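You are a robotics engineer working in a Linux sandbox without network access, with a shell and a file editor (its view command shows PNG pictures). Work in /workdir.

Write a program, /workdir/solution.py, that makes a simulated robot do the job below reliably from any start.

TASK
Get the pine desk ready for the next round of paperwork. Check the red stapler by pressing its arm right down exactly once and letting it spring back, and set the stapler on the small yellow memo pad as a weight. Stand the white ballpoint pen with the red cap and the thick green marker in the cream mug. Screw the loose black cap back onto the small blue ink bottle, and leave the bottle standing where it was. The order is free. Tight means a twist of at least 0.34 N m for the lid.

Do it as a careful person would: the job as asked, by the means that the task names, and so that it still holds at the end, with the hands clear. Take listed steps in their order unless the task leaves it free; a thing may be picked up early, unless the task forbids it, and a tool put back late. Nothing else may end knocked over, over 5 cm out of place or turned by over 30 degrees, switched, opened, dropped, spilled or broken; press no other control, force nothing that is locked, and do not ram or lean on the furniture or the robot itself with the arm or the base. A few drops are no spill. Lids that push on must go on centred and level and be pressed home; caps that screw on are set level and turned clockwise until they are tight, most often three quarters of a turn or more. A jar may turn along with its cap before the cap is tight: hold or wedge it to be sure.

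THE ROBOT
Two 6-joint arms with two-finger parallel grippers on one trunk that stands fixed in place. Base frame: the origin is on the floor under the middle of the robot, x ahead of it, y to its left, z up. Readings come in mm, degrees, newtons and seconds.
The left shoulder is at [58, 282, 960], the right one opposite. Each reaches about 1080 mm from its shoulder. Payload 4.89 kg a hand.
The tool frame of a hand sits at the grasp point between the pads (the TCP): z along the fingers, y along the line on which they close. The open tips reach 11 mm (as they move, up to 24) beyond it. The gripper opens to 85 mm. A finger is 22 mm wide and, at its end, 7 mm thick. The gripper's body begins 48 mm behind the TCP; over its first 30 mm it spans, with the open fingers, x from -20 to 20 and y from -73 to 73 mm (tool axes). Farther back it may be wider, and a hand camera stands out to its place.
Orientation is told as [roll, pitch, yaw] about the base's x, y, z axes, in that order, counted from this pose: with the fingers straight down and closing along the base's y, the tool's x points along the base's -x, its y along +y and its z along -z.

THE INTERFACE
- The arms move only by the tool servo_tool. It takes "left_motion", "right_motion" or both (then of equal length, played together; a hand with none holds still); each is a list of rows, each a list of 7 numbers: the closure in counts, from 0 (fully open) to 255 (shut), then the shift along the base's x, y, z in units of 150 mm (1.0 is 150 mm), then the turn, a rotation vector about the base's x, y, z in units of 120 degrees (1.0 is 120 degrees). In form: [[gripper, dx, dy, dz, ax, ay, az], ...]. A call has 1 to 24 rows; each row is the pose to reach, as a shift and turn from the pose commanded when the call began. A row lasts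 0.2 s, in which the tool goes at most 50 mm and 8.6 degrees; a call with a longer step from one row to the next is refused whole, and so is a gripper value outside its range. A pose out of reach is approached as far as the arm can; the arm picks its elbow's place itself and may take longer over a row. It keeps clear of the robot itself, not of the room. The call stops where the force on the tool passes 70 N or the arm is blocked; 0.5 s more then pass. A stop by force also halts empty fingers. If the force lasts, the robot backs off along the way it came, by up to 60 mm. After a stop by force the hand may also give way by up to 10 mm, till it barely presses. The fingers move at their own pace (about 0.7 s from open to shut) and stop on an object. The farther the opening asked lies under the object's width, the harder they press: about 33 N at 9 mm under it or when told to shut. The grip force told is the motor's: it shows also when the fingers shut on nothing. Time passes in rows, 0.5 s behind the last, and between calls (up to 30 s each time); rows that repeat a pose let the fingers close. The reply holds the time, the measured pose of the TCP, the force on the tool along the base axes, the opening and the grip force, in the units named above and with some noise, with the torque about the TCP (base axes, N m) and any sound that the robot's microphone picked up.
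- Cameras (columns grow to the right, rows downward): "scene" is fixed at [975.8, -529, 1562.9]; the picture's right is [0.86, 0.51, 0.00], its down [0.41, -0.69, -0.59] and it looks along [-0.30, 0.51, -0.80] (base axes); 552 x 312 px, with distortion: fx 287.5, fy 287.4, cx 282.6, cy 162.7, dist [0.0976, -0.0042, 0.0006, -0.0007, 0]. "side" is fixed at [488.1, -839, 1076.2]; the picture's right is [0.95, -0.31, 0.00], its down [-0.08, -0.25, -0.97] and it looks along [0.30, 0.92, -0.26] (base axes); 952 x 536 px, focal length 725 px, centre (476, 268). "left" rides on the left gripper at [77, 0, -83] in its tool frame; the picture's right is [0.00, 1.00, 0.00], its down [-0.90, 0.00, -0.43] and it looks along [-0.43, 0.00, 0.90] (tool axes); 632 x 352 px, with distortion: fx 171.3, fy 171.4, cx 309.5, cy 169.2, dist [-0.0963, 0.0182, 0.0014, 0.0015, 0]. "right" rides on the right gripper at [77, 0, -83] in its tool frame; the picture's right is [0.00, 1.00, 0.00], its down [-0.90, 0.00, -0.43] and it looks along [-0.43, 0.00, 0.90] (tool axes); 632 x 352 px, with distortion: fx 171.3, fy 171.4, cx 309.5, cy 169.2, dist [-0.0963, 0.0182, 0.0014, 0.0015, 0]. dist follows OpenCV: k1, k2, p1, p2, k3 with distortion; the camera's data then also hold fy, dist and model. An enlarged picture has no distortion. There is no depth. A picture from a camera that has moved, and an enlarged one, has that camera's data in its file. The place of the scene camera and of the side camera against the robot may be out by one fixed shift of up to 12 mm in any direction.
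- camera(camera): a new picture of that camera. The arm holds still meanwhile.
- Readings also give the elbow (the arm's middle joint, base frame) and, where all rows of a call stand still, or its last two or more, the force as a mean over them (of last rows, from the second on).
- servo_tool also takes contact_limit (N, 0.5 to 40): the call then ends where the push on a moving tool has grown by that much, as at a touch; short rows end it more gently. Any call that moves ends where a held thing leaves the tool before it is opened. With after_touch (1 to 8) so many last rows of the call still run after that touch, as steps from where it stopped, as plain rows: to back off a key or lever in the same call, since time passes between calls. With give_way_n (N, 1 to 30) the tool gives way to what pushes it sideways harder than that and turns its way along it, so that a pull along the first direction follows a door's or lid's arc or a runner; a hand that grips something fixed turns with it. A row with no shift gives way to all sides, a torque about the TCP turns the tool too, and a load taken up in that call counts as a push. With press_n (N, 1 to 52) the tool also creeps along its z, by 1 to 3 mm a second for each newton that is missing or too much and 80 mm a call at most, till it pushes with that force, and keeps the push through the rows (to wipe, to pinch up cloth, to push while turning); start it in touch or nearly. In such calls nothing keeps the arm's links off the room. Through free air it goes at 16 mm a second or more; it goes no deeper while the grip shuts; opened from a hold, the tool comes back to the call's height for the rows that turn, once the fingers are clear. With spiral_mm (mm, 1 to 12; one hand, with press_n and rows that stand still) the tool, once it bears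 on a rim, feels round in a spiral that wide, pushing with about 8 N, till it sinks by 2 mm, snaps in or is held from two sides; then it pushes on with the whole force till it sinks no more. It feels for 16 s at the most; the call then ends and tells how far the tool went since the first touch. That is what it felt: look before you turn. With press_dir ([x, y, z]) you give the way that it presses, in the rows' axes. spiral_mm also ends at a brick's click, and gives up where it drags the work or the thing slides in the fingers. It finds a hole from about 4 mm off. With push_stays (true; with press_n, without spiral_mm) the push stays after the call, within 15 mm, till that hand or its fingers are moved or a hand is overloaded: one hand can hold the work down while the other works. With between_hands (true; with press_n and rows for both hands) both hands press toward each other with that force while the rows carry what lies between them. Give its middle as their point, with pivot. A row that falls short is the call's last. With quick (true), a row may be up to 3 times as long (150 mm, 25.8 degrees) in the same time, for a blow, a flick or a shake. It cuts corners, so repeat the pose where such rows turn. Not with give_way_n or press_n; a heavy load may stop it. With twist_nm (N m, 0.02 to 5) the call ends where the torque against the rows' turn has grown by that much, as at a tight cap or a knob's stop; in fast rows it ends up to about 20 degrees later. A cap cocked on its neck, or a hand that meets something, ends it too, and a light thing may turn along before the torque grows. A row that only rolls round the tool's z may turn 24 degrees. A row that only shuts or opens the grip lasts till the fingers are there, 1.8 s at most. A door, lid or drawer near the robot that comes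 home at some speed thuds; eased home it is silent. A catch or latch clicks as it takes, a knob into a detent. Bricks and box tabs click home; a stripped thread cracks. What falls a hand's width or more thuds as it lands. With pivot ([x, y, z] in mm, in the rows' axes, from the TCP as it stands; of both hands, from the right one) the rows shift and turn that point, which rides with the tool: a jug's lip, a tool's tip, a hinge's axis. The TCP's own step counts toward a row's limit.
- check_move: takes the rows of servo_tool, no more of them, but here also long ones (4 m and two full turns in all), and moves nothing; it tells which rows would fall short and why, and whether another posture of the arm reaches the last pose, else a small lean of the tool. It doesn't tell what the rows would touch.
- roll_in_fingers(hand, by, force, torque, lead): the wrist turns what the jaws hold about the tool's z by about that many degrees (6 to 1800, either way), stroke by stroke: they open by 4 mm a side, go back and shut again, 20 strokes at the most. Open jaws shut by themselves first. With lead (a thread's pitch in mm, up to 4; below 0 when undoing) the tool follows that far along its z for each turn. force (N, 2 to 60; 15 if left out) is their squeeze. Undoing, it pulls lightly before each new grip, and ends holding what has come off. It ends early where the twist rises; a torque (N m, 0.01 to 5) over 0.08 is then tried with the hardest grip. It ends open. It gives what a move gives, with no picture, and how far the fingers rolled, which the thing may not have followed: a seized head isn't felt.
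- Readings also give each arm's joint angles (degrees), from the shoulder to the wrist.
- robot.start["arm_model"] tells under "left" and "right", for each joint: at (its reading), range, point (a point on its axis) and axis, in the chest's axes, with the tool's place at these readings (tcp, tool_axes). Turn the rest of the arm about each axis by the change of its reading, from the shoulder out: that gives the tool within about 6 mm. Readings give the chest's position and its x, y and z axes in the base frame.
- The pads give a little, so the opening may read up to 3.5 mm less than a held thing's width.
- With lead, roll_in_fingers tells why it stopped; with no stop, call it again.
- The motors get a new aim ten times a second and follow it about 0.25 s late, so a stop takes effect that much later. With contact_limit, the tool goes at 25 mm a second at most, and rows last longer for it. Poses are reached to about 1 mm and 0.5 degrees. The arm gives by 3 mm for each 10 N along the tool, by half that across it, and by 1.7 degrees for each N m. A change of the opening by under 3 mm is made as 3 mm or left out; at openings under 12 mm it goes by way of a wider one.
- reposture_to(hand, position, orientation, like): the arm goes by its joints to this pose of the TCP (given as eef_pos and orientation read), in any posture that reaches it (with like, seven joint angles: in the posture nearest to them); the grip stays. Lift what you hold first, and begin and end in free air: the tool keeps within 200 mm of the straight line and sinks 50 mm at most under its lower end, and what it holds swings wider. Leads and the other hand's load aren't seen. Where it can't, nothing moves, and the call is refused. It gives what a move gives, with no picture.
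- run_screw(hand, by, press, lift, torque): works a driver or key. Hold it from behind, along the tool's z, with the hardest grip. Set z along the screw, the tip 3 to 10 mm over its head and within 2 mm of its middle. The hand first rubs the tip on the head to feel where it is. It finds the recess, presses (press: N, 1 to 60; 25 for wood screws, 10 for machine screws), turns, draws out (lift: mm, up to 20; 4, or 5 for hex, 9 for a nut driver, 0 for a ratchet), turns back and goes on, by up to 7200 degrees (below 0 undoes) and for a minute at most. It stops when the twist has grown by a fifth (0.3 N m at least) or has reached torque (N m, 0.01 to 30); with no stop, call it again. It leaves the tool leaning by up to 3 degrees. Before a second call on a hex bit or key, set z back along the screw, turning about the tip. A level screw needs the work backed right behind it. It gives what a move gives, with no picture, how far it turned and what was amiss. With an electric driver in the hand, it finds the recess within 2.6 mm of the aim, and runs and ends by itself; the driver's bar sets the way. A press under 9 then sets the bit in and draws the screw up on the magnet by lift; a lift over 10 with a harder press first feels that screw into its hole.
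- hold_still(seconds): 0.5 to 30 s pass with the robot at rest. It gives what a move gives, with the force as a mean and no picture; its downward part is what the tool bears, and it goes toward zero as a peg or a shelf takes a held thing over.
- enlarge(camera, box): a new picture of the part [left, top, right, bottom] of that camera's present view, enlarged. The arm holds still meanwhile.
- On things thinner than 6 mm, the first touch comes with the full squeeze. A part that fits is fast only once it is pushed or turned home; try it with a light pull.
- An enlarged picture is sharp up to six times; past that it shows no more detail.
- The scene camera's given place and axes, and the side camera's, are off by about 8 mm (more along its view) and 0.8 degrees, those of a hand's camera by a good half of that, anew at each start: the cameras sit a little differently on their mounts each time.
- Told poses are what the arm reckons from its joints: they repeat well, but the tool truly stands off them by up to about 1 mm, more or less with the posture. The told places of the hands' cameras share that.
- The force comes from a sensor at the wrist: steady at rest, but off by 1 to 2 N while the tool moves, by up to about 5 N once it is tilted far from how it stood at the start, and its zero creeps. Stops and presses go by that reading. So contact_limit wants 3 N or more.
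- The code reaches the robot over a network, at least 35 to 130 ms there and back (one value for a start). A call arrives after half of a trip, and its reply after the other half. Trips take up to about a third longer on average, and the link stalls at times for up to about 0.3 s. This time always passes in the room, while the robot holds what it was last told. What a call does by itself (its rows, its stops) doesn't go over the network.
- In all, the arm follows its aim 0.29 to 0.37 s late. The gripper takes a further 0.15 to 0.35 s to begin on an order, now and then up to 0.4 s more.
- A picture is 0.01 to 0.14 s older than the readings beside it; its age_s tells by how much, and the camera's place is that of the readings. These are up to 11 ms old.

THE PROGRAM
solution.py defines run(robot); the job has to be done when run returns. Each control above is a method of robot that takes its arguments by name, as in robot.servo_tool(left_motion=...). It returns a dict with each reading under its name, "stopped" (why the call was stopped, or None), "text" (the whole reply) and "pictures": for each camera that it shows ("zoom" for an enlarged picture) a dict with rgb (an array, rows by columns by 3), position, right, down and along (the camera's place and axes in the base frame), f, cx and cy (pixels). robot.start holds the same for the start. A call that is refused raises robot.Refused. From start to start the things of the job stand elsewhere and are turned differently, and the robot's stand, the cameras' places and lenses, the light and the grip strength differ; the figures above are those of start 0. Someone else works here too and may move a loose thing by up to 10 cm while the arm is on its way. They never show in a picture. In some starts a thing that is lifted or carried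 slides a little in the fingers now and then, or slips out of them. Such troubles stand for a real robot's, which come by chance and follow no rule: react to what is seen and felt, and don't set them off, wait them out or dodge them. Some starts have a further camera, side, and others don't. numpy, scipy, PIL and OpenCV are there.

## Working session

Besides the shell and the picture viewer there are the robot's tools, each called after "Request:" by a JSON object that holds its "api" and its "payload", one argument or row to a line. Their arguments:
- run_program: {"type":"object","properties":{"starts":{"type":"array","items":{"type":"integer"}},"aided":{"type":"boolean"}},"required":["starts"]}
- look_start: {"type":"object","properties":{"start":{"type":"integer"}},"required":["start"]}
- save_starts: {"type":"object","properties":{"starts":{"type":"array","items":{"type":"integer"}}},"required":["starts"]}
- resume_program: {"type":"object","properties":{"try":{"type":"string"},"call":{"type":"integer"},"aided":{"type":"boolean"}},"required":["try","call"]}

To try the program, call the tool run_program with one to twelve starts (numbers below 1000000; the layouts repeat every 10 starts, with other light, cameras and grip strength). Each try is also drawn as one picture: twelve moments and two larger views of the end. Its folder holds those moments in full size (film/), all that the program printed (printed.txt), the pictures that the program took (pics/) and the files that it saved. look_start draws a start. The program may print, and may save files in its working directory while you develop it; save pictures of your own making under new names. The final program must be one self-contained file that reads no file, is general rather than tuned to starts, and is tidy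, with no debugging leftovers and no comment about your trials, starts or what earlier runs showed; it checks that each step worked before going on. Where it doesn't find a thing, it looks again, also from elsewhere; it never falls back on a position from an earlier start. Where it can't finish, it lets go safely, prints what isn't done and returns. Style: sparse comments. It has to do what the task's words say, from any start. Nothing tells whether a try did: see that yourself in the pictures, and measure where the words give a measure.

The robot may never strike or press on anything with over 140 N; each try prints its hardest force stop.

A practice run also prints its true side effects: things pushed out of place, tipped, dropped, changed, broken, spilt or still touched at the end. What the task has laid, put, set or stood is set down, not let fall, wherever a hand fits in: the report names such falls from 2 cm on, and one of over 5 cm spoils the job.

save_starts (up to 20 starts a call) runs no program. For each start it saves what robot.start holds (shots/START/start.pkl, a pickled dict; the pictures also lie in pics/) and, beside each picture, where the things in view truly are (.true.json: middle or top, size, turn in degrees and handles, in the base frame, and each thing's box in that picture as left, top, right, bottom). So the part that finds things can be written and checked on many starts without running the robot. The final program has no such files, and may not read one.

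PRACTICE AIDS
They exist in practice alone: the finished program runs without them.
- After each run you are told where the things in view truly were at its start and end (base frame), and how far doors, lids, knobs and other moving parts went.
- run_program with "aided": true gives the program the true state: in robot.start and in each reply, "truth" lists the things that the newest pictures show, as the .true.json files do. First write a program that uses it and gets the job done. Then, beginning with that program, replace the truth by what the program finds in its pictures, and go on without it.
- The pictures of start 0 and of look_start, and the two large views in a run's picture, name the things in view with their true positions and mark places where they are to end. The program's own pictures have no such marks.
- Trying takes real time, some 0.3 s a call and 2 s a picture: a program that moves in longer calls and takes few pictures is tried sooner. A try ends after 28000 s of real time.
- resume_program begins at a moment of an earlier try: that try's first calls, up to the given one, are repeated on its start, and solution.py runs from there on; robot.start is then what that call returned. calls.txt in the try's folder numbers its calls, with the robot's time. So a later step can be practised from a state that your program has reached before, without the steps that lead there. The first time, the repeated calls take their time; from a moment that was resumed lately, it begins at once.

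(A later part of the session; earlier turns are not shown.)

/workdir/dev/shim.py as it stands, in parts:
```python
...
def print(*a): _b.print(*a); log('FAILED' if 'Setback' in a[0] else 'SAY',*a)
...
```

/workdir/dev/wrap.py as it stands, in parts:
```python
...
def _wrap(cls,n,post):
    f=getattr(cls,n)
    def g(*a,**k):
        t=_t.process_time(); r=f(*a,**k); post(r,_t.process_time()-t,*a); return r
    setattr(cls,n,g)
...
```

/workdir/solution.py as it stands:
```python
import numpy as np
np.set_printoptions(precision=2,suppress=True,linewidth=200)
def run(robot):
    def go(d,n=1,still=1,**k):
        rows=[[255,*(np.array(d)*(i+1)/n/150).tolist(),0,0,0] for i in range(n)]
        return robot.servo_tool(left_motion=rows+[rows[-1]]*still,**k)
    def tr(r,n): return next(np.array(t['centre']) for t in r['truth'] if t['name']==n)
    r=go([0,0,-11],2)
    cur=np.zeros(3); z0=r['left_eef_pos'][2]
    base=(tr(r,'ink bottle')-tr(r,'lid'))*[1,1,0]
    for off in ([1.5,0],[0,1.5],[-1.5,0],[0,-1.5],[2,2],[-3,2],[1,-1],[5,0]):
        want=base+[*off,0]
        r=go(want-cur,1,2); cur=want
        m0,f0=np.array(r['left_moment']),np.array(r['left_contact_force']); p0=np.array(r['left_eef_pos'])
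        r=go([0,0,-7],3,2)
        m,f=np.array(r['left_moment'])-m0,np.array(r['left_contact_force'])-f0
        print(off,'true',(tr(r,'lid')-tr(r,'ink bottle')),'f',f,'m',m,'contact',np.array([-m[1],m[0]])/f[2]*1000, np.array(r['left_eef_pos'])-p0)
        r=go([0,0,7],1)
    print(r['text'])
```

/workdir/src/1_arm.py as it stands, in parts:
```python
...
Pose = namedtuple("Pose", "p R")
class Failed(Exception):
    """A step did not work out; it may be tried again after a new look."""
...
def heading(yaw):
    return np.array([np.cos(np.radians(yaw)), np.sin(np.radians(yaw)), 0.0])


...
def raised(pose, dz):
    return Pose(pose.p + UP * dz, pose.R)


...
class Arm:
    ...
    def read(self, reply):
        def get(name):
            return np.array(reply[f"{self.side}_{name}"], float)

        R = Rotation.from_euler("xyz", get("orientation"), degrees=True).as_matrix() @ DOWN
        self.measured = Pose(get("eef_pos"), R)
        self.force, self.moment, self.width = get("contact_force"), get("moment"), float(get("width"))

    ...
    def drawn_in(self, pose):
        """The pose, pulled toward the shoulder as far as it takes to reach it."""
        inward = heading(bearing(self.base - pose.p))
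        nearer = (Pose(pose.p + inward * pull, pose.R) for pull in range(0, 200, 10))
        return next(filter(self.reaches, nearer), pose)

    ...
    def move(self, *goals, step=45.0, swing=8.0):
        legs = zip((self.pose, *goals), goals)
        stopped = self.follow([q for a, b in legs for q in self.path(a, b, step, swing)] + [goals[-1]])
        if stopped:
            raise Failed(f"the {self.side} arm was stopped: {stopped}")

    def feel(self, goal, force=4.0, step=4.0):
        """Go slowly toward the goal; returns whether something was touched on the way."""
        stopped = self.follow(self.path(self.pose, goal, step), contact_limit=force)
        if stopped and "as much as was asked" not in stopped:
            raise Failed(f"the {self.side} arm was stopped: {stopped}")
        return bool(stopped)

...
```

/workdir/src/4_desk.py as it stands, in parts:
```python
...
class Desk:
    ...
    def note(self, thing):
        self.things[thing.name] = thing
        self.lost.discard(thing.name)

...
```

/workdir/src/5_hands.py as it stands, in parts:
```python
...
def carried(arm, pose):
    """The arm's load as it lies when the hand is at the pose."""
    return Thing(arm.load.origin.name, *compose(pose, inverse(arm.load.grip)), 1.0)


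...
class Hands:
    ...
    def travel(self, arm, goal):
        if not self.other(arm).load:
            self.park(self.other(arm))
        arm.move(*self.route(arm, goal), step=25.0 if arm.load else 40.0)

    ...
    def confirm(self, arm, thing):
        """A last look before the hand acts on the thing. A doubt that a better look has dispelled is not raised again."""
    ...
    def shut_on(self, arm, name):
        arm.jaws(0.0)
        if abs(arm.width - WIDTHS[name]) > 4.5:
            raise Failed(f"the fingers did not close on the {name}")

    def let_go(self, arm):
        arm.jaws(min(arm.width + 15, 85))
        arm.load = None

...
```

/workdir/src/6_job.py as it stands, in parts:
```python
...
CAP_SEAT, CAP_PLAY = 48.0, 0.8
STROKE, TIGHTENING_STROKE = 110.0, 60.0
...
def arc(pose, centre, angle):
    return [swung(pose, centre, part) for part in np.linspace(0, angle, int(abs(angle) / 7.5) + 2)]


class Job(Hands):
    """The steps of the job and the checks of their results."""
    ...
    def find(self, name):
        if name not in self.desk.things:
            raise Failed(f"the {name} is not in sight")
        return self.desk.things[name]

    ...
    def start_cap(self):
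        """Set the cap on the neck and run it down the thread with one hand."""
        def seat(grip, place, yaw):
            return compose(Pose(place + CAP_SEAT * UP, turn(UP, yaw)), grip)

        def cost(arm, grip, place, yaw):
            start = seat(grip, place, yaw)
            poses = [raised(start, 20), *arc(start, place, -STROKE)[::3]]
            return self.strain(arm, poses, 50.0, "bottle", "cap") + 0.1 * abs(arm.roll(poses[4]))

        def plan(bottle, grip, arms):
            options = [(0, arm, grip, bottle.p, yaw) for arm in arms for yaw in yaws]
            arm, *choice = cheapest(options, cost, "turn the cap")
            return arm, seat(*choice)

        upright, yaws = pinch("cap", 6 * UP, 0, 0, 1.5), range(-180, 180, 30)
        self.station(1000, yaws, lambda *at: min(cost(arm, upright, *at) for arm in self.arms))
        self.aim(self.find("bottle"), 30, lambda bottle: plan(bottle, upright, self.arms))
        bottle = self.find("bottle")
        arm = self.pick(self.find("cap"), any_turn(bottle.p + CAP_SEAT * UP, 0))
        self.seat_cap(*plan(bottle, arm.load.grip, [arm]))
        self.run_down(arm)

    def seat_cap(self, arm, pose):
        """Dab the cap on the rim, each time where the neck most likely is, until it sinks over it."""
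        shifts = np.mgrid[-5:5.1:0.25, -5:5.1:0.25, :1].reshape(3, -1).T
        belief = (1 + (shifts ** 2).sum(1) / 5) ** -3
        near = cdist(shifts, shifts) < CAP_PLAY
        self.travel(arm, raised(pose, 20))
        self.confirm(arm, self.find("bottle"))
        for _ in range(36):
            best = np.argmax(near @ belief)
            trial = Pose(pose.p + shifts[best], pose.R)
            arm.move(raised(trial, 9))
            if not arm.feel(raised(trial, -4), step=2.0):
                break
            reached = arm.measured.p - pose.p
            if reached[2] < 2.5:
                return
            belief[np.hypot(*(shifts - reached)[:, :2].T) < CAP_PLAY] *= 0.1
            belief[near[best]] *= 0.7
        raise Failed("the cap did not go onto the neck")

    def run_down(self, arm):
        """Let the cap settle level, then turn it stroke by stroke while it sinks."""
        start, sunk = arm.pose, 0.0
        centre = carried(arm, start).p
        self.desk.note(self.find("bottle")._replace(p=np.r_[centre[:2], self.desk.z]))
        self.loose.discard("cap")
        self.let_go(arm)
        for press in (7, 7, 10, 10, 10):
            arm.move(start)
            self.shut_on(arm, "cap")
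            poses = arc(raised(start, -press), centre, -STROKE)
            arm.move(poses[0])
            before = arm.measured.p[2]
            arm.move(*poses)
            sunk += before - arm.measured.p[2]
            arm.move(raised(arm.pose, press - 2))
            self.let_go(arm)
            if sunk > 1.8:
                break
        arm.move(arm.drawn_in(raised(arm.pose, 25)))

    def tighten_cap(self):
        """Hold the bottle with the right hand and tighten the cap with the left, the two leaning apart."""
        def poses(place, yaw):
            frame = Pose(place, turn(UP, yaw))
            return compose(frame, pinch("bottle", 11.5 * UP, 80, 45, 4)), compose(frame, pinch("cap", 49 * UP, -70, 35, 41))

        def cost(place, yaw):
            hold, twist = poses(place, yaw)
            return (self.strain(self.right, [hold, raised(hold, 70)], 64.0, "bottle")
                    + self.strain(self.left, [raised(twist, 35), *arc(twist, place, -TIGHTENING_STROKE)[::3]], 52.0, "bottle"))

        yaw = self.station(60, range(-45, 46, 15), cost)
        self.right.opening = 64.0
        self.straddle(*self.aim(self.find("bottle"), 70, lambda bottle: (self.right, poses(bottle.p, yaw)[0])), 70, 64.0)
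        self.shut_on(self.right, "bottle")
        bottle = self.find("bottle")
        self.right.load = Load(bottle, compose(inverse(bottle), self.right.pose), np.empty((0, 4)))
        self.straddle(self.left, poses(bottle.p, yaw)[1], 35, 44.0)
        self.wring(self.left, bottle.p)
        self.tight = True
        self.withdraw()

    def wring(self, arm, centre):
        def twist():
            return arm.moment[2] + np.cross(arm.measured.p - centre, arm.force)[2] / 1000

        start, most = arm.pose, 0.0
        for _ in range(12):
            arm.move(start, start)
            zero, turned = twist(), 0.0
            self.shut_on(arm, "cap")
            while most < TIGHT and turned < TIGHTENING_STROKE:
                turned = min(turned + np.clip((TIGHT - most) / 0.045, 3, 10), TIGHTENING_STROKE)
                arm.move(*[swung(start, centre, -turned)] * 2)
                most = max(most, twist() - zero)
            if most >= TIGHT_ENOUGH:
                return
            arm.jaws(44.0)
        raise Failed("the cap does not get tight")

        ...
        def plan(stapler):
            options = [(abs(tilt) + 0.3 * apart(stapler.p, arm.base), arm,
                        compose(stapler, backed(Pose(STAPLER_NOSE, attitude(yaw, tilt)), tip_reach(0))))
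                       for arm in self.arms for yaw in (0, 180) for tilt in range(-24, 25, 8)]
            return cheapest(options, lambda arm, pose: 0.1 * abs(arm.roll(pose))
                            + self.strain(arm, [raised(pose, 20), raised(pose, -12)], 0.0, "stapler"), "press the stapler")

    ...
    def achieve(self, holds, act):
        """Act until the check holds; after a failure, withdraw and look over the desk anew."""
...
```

Request:
{"api": "resume_program", "payload": {
  "try": "020_start17",
  "call": 35,
  "aided": true
}}

```text
start 17: the program ran to its end; ended at 109 s after 25 calls; force stops 0; side effects: ink bottle n1/cap is still touched; picture: runs/022_start17/film.png
truly, at the start (base frame, mm): stapler arm middle [848.0, -38.0, 784.0], turned to -0.0 degrees (shut 0.0, open 7.0); stapler middle [854.0, -38.0, 764.0], turned -92.0 degrees; memo pad middle [881.0, 131.0, 751.0], turned -92.0 degrees; ballpoint pen middle [740.0, -143.0, 752.0], turned 88.0 degrees; mug top [786.0, -236.0, 754.0], turned -92.0 degrees; marker middle [750.0, -602.0, 754.0], turned -40.0 degrees; ink bottle middle [749.0, 379.0, 774.0], turned 104.0 degrees; mug middle [785.0, -254.0, 795.0], turned -92.0 degrees; lid middle [749.0, 96.0, 753.0], turned -92.0 degrees; blue phone stand back rest middle [977.0, -328.0, 797.0], turned to 27.0 degrees (shut 10.0, open 84.0); blue phone stand middle [977.0, -328.0, 754.0], turned -107.0 degrees
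truly, at the end (base frame, mm): stapler arm middle [848.0, -38.0, 784.0], turned to -0.0 degrees (shut 0.0, open 7.0); stapler middle [854.0, -38.0, 764.0], turned -92.0 degrees; memo pad middle [881.0, 131.0, 751.0], turned -92.0 degrees; ballpoint pen middle [740.0, -143.0, 752.0], turned 88.0 degrees; mug top [786.0, -236.0, 754.0], turned -92.0 degrees; marker middle [750.0, -602.0, 754.0], turned -40.0 degrees; ink bottle middle [749.0, 379.0, 774.0], turned 104.0 degrees; lid middle [753.0, 379.0, 810.0], turned -2.0 degrees; tape dispenser middle [801.0, 598.0, 779.0], turned 178.0 degrees; tape roll middle [803.0, 636.0, 787.0], turned -92.0 degrees; letter middle [943.0, 566.0, 801.0], turned -2.0 degrees; letter middle [944.0, 576.0, 808.0], turned -2.0 degrees; letter middle [944.0, 586.0, 816.0], turned -2.0 degrees; pine desk left first drawer middle [924.0, 459.0, 622.0], slid to 0.0 (shut 0.0, open 400.0); green phone stand back rest middle [989.0, 214.0, 797.0], turned to 27.0 degrees (shut 10.0, open 84.0); notebook middle [945.0, 602.0, 823.0], turned -92.0 degrees
truly, parts that move: stapler arm turns from 0 (shut) to 7 (open) degrees: -0 at the start, -0 to -0 on the way, -0 at the end; blue phone stand back rest turns from 10 (shut) to 84 (open) degrees: 27 at the start, 27 to 27 on the way, 27 at the end; mouse left button slides from 0 (shut) to 2 (open) mm: -0 at the start, -0 to -0 on the way, -0 at the end; mouse right button slides from 0 (shut) to 2 (open) mm: -0 at the start, -0 to -0 on the way, -0 at the end; memo holder jaw turns from 0 (shut) to 25 (open) degrees: -0 at the start, -0 to -0 on the way, -0 at the end; keyboard number pad zero key slides from 0 (shut) to 3 (open) mm: -0 at the start, -0 to -0 on the way, -0 at the end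; keyboard number pad three key slides from 0 (shut) to 3 (open) mm: -0 at the start, -0 to -0 on the way, -0 at the end; keyboard number pad two key slides from 0 (shut) to 3 (open) mm: -0 at the start, -0 to -0 on the way, -0 at the end
[1.5, 0] true [ 1.  0. 32.] f [-0.6  0.5  6.2] m [-0.06  0.13 -0.02] contact [-20.97  -9.68] [-0.1  0.3 -3.4]
[0, 1.5] true [ 0.  2. 32.] f [-1.8  0.5  7. ] m [-0.14  0.05  0.02] contact [ -7.14 -20.  ] [ 0.  -0.2 -3.9]
[-1.5, 0] true [-1.  0. 32.] f [-1.9  0.   6.8] m [ 0.02 -0.07  0.02] contact [10.29  2.94] [ 0.7  0.2 -4.1]
[0, -1.5] true [ 0. -2. 32.] f [-0.9  0.3  6.8] m [-0.01  0.13  0.01] contact [-19.12  -1.47] [ 0.1 -0.1 -4.1]
[2, 2] true [ 2.  2. 32.] f [-0.7  0.3  6.6] m [-0.05  0.18  0.01] contact [-27.27  -7.58] [ 0.1 -0.1 -3.8]
[-3, 2] true [-3.  2. 32.] f [-1.8  0.1  6.9] m [-0.06  0.    0.  ] contact [-0.  -8.7] [ 0.3 -0.1 -4. ]
[1, -1] true [ 1. -1. 32.] f [-0.5  0.1  7.6] m [-0.02  0.21  0.  ] contact [-27.63  -2.63] [ 0.1  0.  -4.3]
[5, 0] true [ 4.  0. 32.] f [-1.1  0.1  6.7] m [-0.04  0.12  0.02] contact [-17.91  -5.97] [-0.2  0.  -3.6]
clock: 109.3
left_eef_pos: [754.9, 381.4, 830.1]
left_orientation: [-0.4, -0.4, 60.2]
left_contact_force: [0.2, 0.3, -0.4]
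left_moment: [-0.05, 0.02, 0.0]
left_width: 29.6
left_finger_force: 31.8
left_joint angles: [-7.9, 37.7, 0.0, 87.3, 125.6, 90.1, 52.3]
left_elbow: [318.1, 449.0, 1295.9]
right_eef_pos: [519.7, -360.7, 1029.9]
right_orientation: [0.2, 0.0, 0.0]
right_contact_force: [0.2, 0.3, 0.3]
right_moment: [-0.05, 0.02, 0.0]
right_width: 85.2
right_finger_force: 0.1
right_joint angles: [-9.6, -4.3, 0.0, 110.9, 106.6, 89.8, -9.5]
right_elbow: [29.1, -407.9, 1384.2]
left joints allow a turn about the tool's z of: [220.0, -120.0]
chest position: [0.0, -0.0, 959.9]
chest axes: [[1.0, 0.0, 0.0], [0.0, 1.0, 0.0], [0.0, 0.0, 1.0]]
```

```bash
cd /workdir && grep -l spiral runs/*/solution.py | head; grep -h -i -E "spiral|felt round|sank|sunk by" runs/00*/log.txt runs/00*/printed.txt 2>/dev/null | cut -c1-330 | head -12
```

```text
(no output)
```

```bash
cd /workdir && cat > solution.py <<'E'
import numpy as np
np.set_printoptions(precision=2,suppress=True,linewidth=200)
def run(robot):
    def go(d,n=1,still=1,rz=0,**k):
        rows=[[255,*(np.array(d)*(i+1)/n/150).tolist(),0,0,rz*(i+1)/n/120] for i in range(n)]
        return robot.servo_tool(left_motion=rows+[rows[-1]]*still,**k)
    def tr(r,n): return next(np.array(t['centre']) for t in r['truth'] if t['name']==n)
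    r=go([0,0,-11],2)
    z0=r['left_eef_pos'][2]
    for off in ([1.5,0],[0,-2],[-3,2],[0,0],[4.5,0],[1,1]):
        r=go((tr(r,'ink bottle')-tr(r,'lid'))*[1,1,0]+[*off,0])
        b0=tr(r,'ink bottle')
        r=go([0,0,-14],7,0,contact_limit=4); p0=np.array(r['left_eef_pos']); t0=r['clock']; rel=tr(r,'lid')-b0
        r=go([0,0,0],1,1,press_n=10,spiral_mm=6)
        print(off,rel,'->',tr(r,'lid')-tr(r,'ink bottle'),'bottle',tr(r,'ink bottle')-b0,'moved',np.array(r['left_eef_pos'])-p0,'f',r['left_contact_force'],'t',round(r['clock']-t0,1),r['stopped'],[l for l in r['text'].split('\n') if not l.startswith(('left','right','chest','clock'))])
        r=go([0,0,0]); print('   still',np.array(r['left_eef_pos'])-p0,r['left_contact_force'])
        r=go([0,0,z0-r['left_eef_pos'][2]],2); print('   lift',tr(r,'ink bottle')-b0,r['left_contact_force'],r['left_eef_pos'][2]-z0)
        r=go([0,0,-6],2)
        r=go([0,0,0],3,rz=24)
        r=go([0,0,z0-r['left_eef_pos'][2]],2)
        r=go([0,0,0],3,rz=-24); print('   off',tr(r,'ink bottle')-b0)
E
```

```text
(no output)
```

Request:
{"api": "resume_program", "payload": {
  "try": "020_start17",
  "call": 35,
  "aided": true
}}

```text
start 17: the program ran to its end; ended at 249 s after 55 calls; force stops 0; side effects: ink bottle n1 was pushed out of place; ink bottle n1/cap is still touched; picture: runs/023_start17/film.png
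truly, at the start (base frame, mm): stapler arm middle [848.0, -38.0, 784.0], turned to -0.0 degrees (shut 0.0, open 7.0); stapler middle [854.0, -38.0, 764.0], turned -92.0 degrees; memo pad middle [881.0, 131.0, 751.0], turned -92.0 degrees; ballpoint pen middle [740.0, -143.0, 752.0], turned 88.0 degrees; mug top [786.0, -236.0, 754.0], turned -92.0 degrees; marker middle [750.0, -602.0, 754.0], turned -40.0 degrees; ink bottle middle [749.0, 379.0, 774.0], turned 104.0 degrees; mug middle [785.0, -254.0, 795.0], turned -92.0 degrees; lid middle [749.0, 96.0, 753.0], turned -92.0 degrees; blue phone stand back rest middle [977.0, -328.0, 797.0], turned to 27.0 degrees (shut 10.0, open 84.0); blue phone stand middle [977.0, -328.0, 754.0], turned -107.0 degrees
truly, at the end (base frame, mm): stapler arm middle [848.0, -38.0, 784.0], turned to -0.0 degrees (shut 0.0, open 7.0); stapler middle [854.0, -38.0, 764.0], turned -92.0 degrees; memo pad middle [881.0, 131.0, 751.0], turned -92.0 degrees; ballpoint pen middle [740.0, -143.0, 752.0], turned 88.0 degrees; mug top [786.0, -236.0, 754.0], turned -92.0 degrees; marker middle [750.0, -602.0, 754.0], turned -40.0 degrees; ink bottle middle [742.0, 352.0, 790.0], turned 128.0 degrees; lid middle [742.0, 352.0, 817.0], turned 6.0 degrees; tape dispenser middle [801.0, 598.0, 779.0], turned 178.0 degrees; green phone stand back rest middle [989.0, 214.0, 797.0], turned to 27.0 degrees (shut 10.0, open 84.0); tape roll middle [803.0, 636.0, 787.0], turned -92.0 degrees; letter middle [943.0, 566.0, 801.0], turned -2.0 degrees; green phone stand middle [989.0, 214.0, 754.0], turned -92.0 degrees; pine desk left first drawer middle [924.0, 459.0, 622.0], slid to 0.0 (shut 0.0, open 400.0); magnifier light switch middle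 [1011.0, 468.0, 768.0], slid to 0.0 (shut 0.0, open 12.0); letter middle [944.0, 576.0, 808.0], turned -2.0 degrees
truly, parts that move: stapler arm turns from 0 (shut) to 7 (open) degrees: -0 at the start, -0 to -0 on the way, -0 at the end; blue phone stand back rest turns from 10 (shut) to 84 (open) degrees: 27 at the start, 27 to 27 on the way, 27 at the end; magnifier light switch slides from 0 (shut) to 12 (open) mm: 0 at the start, 0 to 0 on the way, 0 at the end; pine desk left first drawer slides from 0 (shut) to 400 (open) mm: 0 at the start, 0 to 0 on the way, 0 at the end; green phone stand back rest turns from 10 (shut) to 84 (open) degrees: 27 at the start, 27 to 27 on the way, 27 at the end
[1.5, 0] [ 2.  0. 32.] -> [ 1.  1. 27.] bottle [1. 1. 0.] moved [ 0.7  1.9 -5.5] f [-1.9, 0.6, 6.6] t 17.4 None ['the left tool went since the first touch: [0.6, 1.9, -5.5]']
   still [ 0.7  1.9 -5.5] [-2.1, 0.6, 6.5]
   lift [ 1.  1. 11.] [0.4, -0.1, -1.9] -3.3999999999999773
   off [ 1.  1. 15.]
[0, -2] [ 1.  0. 14.] -> [ 0.  0. 27.] bottle [  6.  -2. -15.] moved [ 5.2 -2.4 -3.1] f [0.5, 2.4, 5.6] t 17.4 None ['the left tool went since the first touch: [5.0, -2.3, -2.2]']
   still [ 5.2 -2.5 -3.1] [-0.7, 2.4, 6.0]
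   lift [ 5. -4. -2.] [0.2, -0.1, -0.9] -3.0
   off [ 5. -4.  1.]
[-3, 2] [ 1.  0. 14.] -> [ 0.  0. 27.] bottle [ -1.  -6. -16.] moved [-2.  -6.  -2.7] f [3.4, -0.6, 6.1] t 17.6 None ['the left tool went since the first touch: [-2.0, -6.0, 0.0]']
   still [-2.  -6.  -2.7] [3.0, -0.1, 6.4]
   lift [-4. -6. -4.] [0.4, -0.5, -1.8] -4.0
   off [-4. -6.  0.]
[0, 0] [ 1.  0. 13.] -> [ 0.  0. 27.] bottle [ -1.  -6. -17.] moved [-2.1 -6.  -3.1] f [2.9, -0.2, 4.6] t 17.6 None ['the left tool went since the first touch: [-2.1, -6.0, 0.0]']
   still [-2.1 -6.  -3.1] [2.7, 0.0, 4.9]
   lift [-3. -6. -5.] [0.5, 0.1, -1.9] -3.8999999999999773
   off [-3. -6.  0.]
[4.5, 0] [ 0.  0. 13.] -> [ 0.  0. 27.] bottle [ -1.  -6. -17.] moved [-1.  -6.1 -3.2] f [3.9, 0.6, 6.6] t 17.6 None ['the left tool went since the first touch: [-1.0, -6.1, 0.1]']
   still [-1.1 -6.1 -3.2] [3.7, 0.8, 6.7]
   lift [-3. -6. -5.] [0.0, -0.1, -1.3] -4.399999999999977
   off [-3. -6. -1.]
[1, 1] [ 0.  0. 13.] -> [ 0.  0. 27.] bottle [ -2.  -6. -17.] moved [-2.4 -5.7 -2.9] f [3.3, -0.5, 5.4] t 17.6 None ['the left tool went since the first touch: [-2.4, -5.7, 0.0]']
   still [-2.5 -5.7 -2.9] [3.0, -0.5, 5.9]
   lift [-4. -6. -4.] [0.1, 0.5, -1.3] -3.8999999999999773
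   off [-3. -6. -1.]
```

```bash
cd /workdir && cat ed.py && cp -r src src_v2 && python3 - <<'E'
import re
p='src/6_job.py'; s=open(p).read()
a=s.index("    def seat_cap(self"); b=s.index("    def tighten_cap(self")
s=s[:a]+'''    def seat_cap(self, arm, pose):
        """Dab the cap on the rim, each time where the neck most likely is, until it sinks over it."""
        def dab(shift):
            trial = Pose(pose.p + shift, pose.R)
            arm.move(raised(trial, 9))
            if not arm.feel(raised(trial, -10), step=2.0):
                raise Failed("the cap missed the bottle")
            return arm.measured.p - pose.p

        shifts = np.mgrid[-5:5.1:0.25, -5:5.1:0.25, :1].reshape(3, -1).T
        belief = (1 + (shifts ** 2).sum(1) / 5) ** -3
        near = cdist(shifts, shifts) < CAP_PLAY
        self.travel(arm, raised(pose, 20))
        self.confirm(arm, self.find("bottle"))
        reached = dab(5 * pose.R[:, 1])  # well off centre, to feel the rim's height
        for _ in range(36):
            best = np.argmax(near @ belief)
            rim, reached = reached[2], dab(shifts[best])
            if reached[2] < rim - 2.5:
                break
            belief[np.hypot(*(shifts - reached)[:, :2].T) < CAP_PLAY] *= 0.1
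            belief[near[best]] *= 0.7
        return Pose(pose.p + shifts[best], pose.R)

    def shut_on_cap(self, arm):
        """Grip the cap on the bottle; if it is not there, it has to be looked for."""
        self.loose.add("cap")
        self.shut_on(arm, "cap")
        self.loose.discard("cap")

    def run_down(self, arm, start):
        """Let the cap settle level, then turn it stroke by stroke while it sinks."""
        load, sunk = arm.load, 0.0
        centre = carried(arm, start).p
        self.desk.note(self.find("bottle")._replace(p=np.r_[centre[:2], self.desk.z]))
        self.loose.discard("cap")
        self.let_go(arm)
        for press in (7, 7, 10, 10):
            arm.move(start)
            self.shut_on_cap(arm)
            poses = arc(raised(start, -press), centre, -STROKE)
            arm.move(poses[0])
            before = arm.measured.p[2]
            arm.move(*poses)
            sunk += before - arm.measured.p[2]
            arm.move(raised(arm.pose, press - 2))
            self.let_go(arm)
            if sunk > 1.8:
                break
        else:
            self.pull_at_cap(arm, load)
        arm.move(arm.drawn_in(raised(arm.pose, 25)))

    def pull_at_cap(self, arm, load):
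        """A cap that is on the thread bears the bottle's weight."""
        start, tare = arm.pose, arm.weigh()
        self.shut_on_cap(arm)
        arm.move(raised(start, 4))
        if arm.weigh() - tare < 0.8:
            arm.load = load
            self.loose.add("cap")
            raise Failed("the cap did not take the thread")
        arm.move(start)
        self.let_go(arm)

'''+s[b:]
s=s.replace('''        self.seat_cap(*plan(bottle, arm.load.grip, [arm]))
        self.run_down(arm)
''','''        self.run_down(arm, self.seat_cap(*plan(bottle, arm.load.grip, [arm])))
''')
s=s.replace('''            zero, turned = twist(), 0.0
            self.shut_on(arm, "cap")
''','''            zero, turned = twist(), 0.0
            self.shut_on_cap(arm)
''')
open(p,'w').write(s)
p='src/1_arm.py'; s=open(p).read()
s=s.rstrip('\n')+'''

    def weigh(self):
        self.read(self.robot.hold_still(seconds=2.0))
        return -self.force[2]
'''
open(p,'w').write(s)
E
tail -12 src/1_arm.py; head -3 src/2_view.py | cat -A | head -3
cat > dev/cock.py <<'E'
_OFF=[4.0,2.0]
_seat=Job.seat_cap
def _bad(s,arm,pose):
    if not _OFF: return _seat(s,arm,pose)
    q=Pose(pose.p+heading(_S['n']*47+pose.p[0])*_OFF.pop(0),pose.R)
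    s.travel(arm,raised(q,20)); arm.feel(raised(q,-10),step=2.0); log('bad seat',_tr('lid'),_tr('ink bottle'),(q.p-pose.p)@q.R); return q
Job.seat_cap=_bad
_wrap(Hands,'let_go',lambda r,t,s,a:log('let go',_tr('lid'),_tr('ink bottle')))
_wrap(Arm,'weigh',lambda r,t,s:log('weigh',r))
def _run(robot):
    job=Job(robot); job.achieve(lambda: job.surveys, job.get_bearings); job.achieve(lambda: job.tight, job.screw_cap)
E
./mk dev/cock.py
```

```text
def sub(f,*pairs):
    p=f'/workdir/src/{f}.py' if '/' not in f else f'/workdir/{f}'; s=open(p).read()
    for a,b in zip(pairs[::2],pairs[1::2]):
        assert s.count(a)==1,(s.count(a),a)
        s=s.replace(a,b)
    open(p,'w').write(s)
def cut(f,a,b,new=''):
    p=f'/workdir/src/{f}.py'; s=open(p).read(); i=s.index(a); j=s.index(b,i+1); open(p,'w').write(s[:i]+new+s[j:])
        stopped = self.follow(self.path(self.pose, goal, step), contact_limit=force)
        if stopped and "as much as was asked" not in stopped:
            raise Failed(f"the {self.side} arm was stopped: {stopped}")
        return bool(stopped)

    def jaws(self, opening):
        self.opening = opening
        self.follow([self.pose])

    def weigh(self):
        self.read(self.robot.hold_still(seconds=2.0))
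        return -self.force[2]
$
$
PINE = np.array([160.0, 102.0, 58.0])$
```

Request:
{"api": "run_program", "payload": {
  "starts": [23,25],
  "aided": true
}}

```text
start 23: the program ran to its end; ended at 1144 s after 710 calls; force stops 0; side effects: none; picture: runs/024_start23/film.png
truly, at the start (base frame, mm): stapler arm middle [882.0, -78.0, 783.0], turned to -0.0 degrees (shut 0.0, open 7.0); stapler middle [888.0, -79.0, 764.0], turned -97.0 degrees; memo pad middle [928.0, 87.0, 751.0], turned -97.0 degrees; ballpoint pen middle [766.0, -175.0, 751.0], turned 83.0 degrees; mug top [806.0, -271.0, 754.0], turned -97.0 degrees; marker middle [815.0, -573.0, 754.0], turned 9.0 degrees; ink bottle middle [834.0, 265.0, 773.0], turned -176.0 degrees; mug middle [803.0, -289.0, 794.0], turned -97.0 degrees; lid middle [794.0, 63.0, 752.0], turned -97.0 degrees
truly, at the end (base frame, mm): 
truly, parts that move: stapler arm turns from 0 (shut) to 7 (open) degrees: -0 at the start, -0 to -0 on the way, -0 at the end; blue phone stand back rest turns from 10 (shut) to 84 (open) degrees: 27 at the start, 27 to 27 on the way, 27 at the end; mouse left button slides from 0 (shut) to 2 (open) mm: -0 at the start, -0 to -0 on the way, -0 at the end; mouse right button slides from 0 (shut) to 2 (open) mm: -0 at the start, -0 to -0 on the way, -0 at the end; memo holder jaw turns from 0 (shut) to 25 (open) degrees: -0 at the start, -0 to -0 on the way, -0 at the end; answering machine page key slides from 0 (shut) to 2 (open) mm: -0 at the start, -0 to -0 on the way, -0 at the end; keyboard number pad zero key slides from 0 (shut) to 3 (open) mm: -0 at the start, -0 to -0 on the way, -0 at the end; keyboard right key slides from 0 (shut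) to 3 (open) mm: -0 at the start, -0 to -0 on the way, -0 at the end
Setback: the fingers did not close on the cap
Setback: the cap did not take the thread
Setback: the cap did not take the thread
Setback: the cap did not take the thread
Setback: the cap did not take the thread
Setback: the cap did not take the thread

start 25: the program ran to its end; ended at 1153 s after 711 calls; force stops 0; side effects: none; picture: runs/024_start25/film.png
truly, at the start (base frame, mm): stapler arm middle [848.0, 122.0, 779.0], turned to -0.0 degrees (shut 0.0, open 7.0); stapler middle [854.0, 123.0, 759.0], turned -85.0 degrees; memo pad middle [859.0, 294.0, 746.0], turned -85.0 degrees; ballpoint pen middle [754.0, 5.0, 747.0], turned 95.0 degrees; mug top [812.0, -82.0, 749.0], turned -85.0 degrees; marker middle [940.0, -311.0, 750.0], turned 173.0 degrees; ink bottle middle [723.0, 398.0, 769.0], turned -110.0 degrees; mug middle [813.0, -99.0, 790.0], turned -85.0 degrees; lid middle [733.0, 243.0, 748.0], turned -85.0 degrees
truly, at the end (base frame, mm): stapler arm middle [848.0, 122.0, 779.0], turned to -0.0 degrees (shut 0.0, open 7.0); stapler middle [854.0, 123.0, 759.0], turned -85.0 degrees; memo pad middle [859.0, 294.0, 746.0], turned -85.0 degrees; ballpoint pen middle [754.0, 5.0, 747.0], turned 95.0 degrees; mug top [812.0, -82.0, 749.0], turned -85.0 degrees; marker middle [940.0, -311.0, 750.0], turned 173.0 degrees; ink bottle middle [737.0, 411.0, 769.0], turned 4.0 degrees; green phone stand back rest middle [955.0, 390.0, 793.0], turned to 27.0 degrees (shut 10.0, open 84.0); green phone stand middle [956.0, 390.0, 749.0], turned -85.0 degrees; keyboard control key middle [1004.0, 339.0, 762.0], slid to -0.0 (shut 0.0, open 3.0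); keyboard shift key middle [1025.0, 338.0, 762.0], slid to -0.0 (shut 0.0, open 3.0); keyboard z key middle [1027.0, 307.0, 762.0], slid to -0.0 (shut 0.0, open 3.0); keyboard x key middle [1029.0, 288.0, 762.0], slid to -0.0 (shut 0.0, open 3.0); keyboard c key middle [1031.0, 269.0, 762.0], slid to -0.0 (shut 0.0, open 3.0); keyboard space key middle [1014.0, 224.0, 762.0], slid to -0.0 (shut 0.0, open 3.0); keyboard a key middle [1046.0, 313.0, 762.0], slid to -0.0 (shut 0.0, open 3.0)
truly, parts that move: stapler arm turns from 0 (shut) to 7 (open) degrees: -0 at the start, -0 to -0 on the way, -0 at the end; pine desk right first drawer slides from 0 (shut) to 400 (open) mm: 0 at the start, 0 to 0 on the way, 0 at the end; mouse right button slides from 0 (shut) to 2 (open) mm: -0 at the start, -0 to -0 on the way, -0 at the end; mouse left button slides from 0 (shut) to 2 (open) mm: -0 at the start, -0 to -0 on the way, -0 at the end; memo holder jaw turns from 0 (shut) to 25 (open) degrees: -0 at the start, -0 to -0 on the way, -0 at the end; blue phone stand back rest turns from 10 (shut) to 84 (open) degrees: 27 at the start, 27 to 27 on the way, 27 at the end; keyboard number pad zero key slides from 0 (shut) to 3 (open) mm: -0 at the start, -0 to -0 on the way, -0 at the end; keyboard right key slides from 0 (shut) to 3 (open) mm: -0 at the start, -0 to -0 on the way, -0 at the end
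Setback: the fingers did not close on the cap
Setback: the cap did not take the thread
Setback: the cap did not take the thread
Setback: the cap did not take the thread
Setback: the cap did not take the thread
Setback: the cap did not take the thread
```

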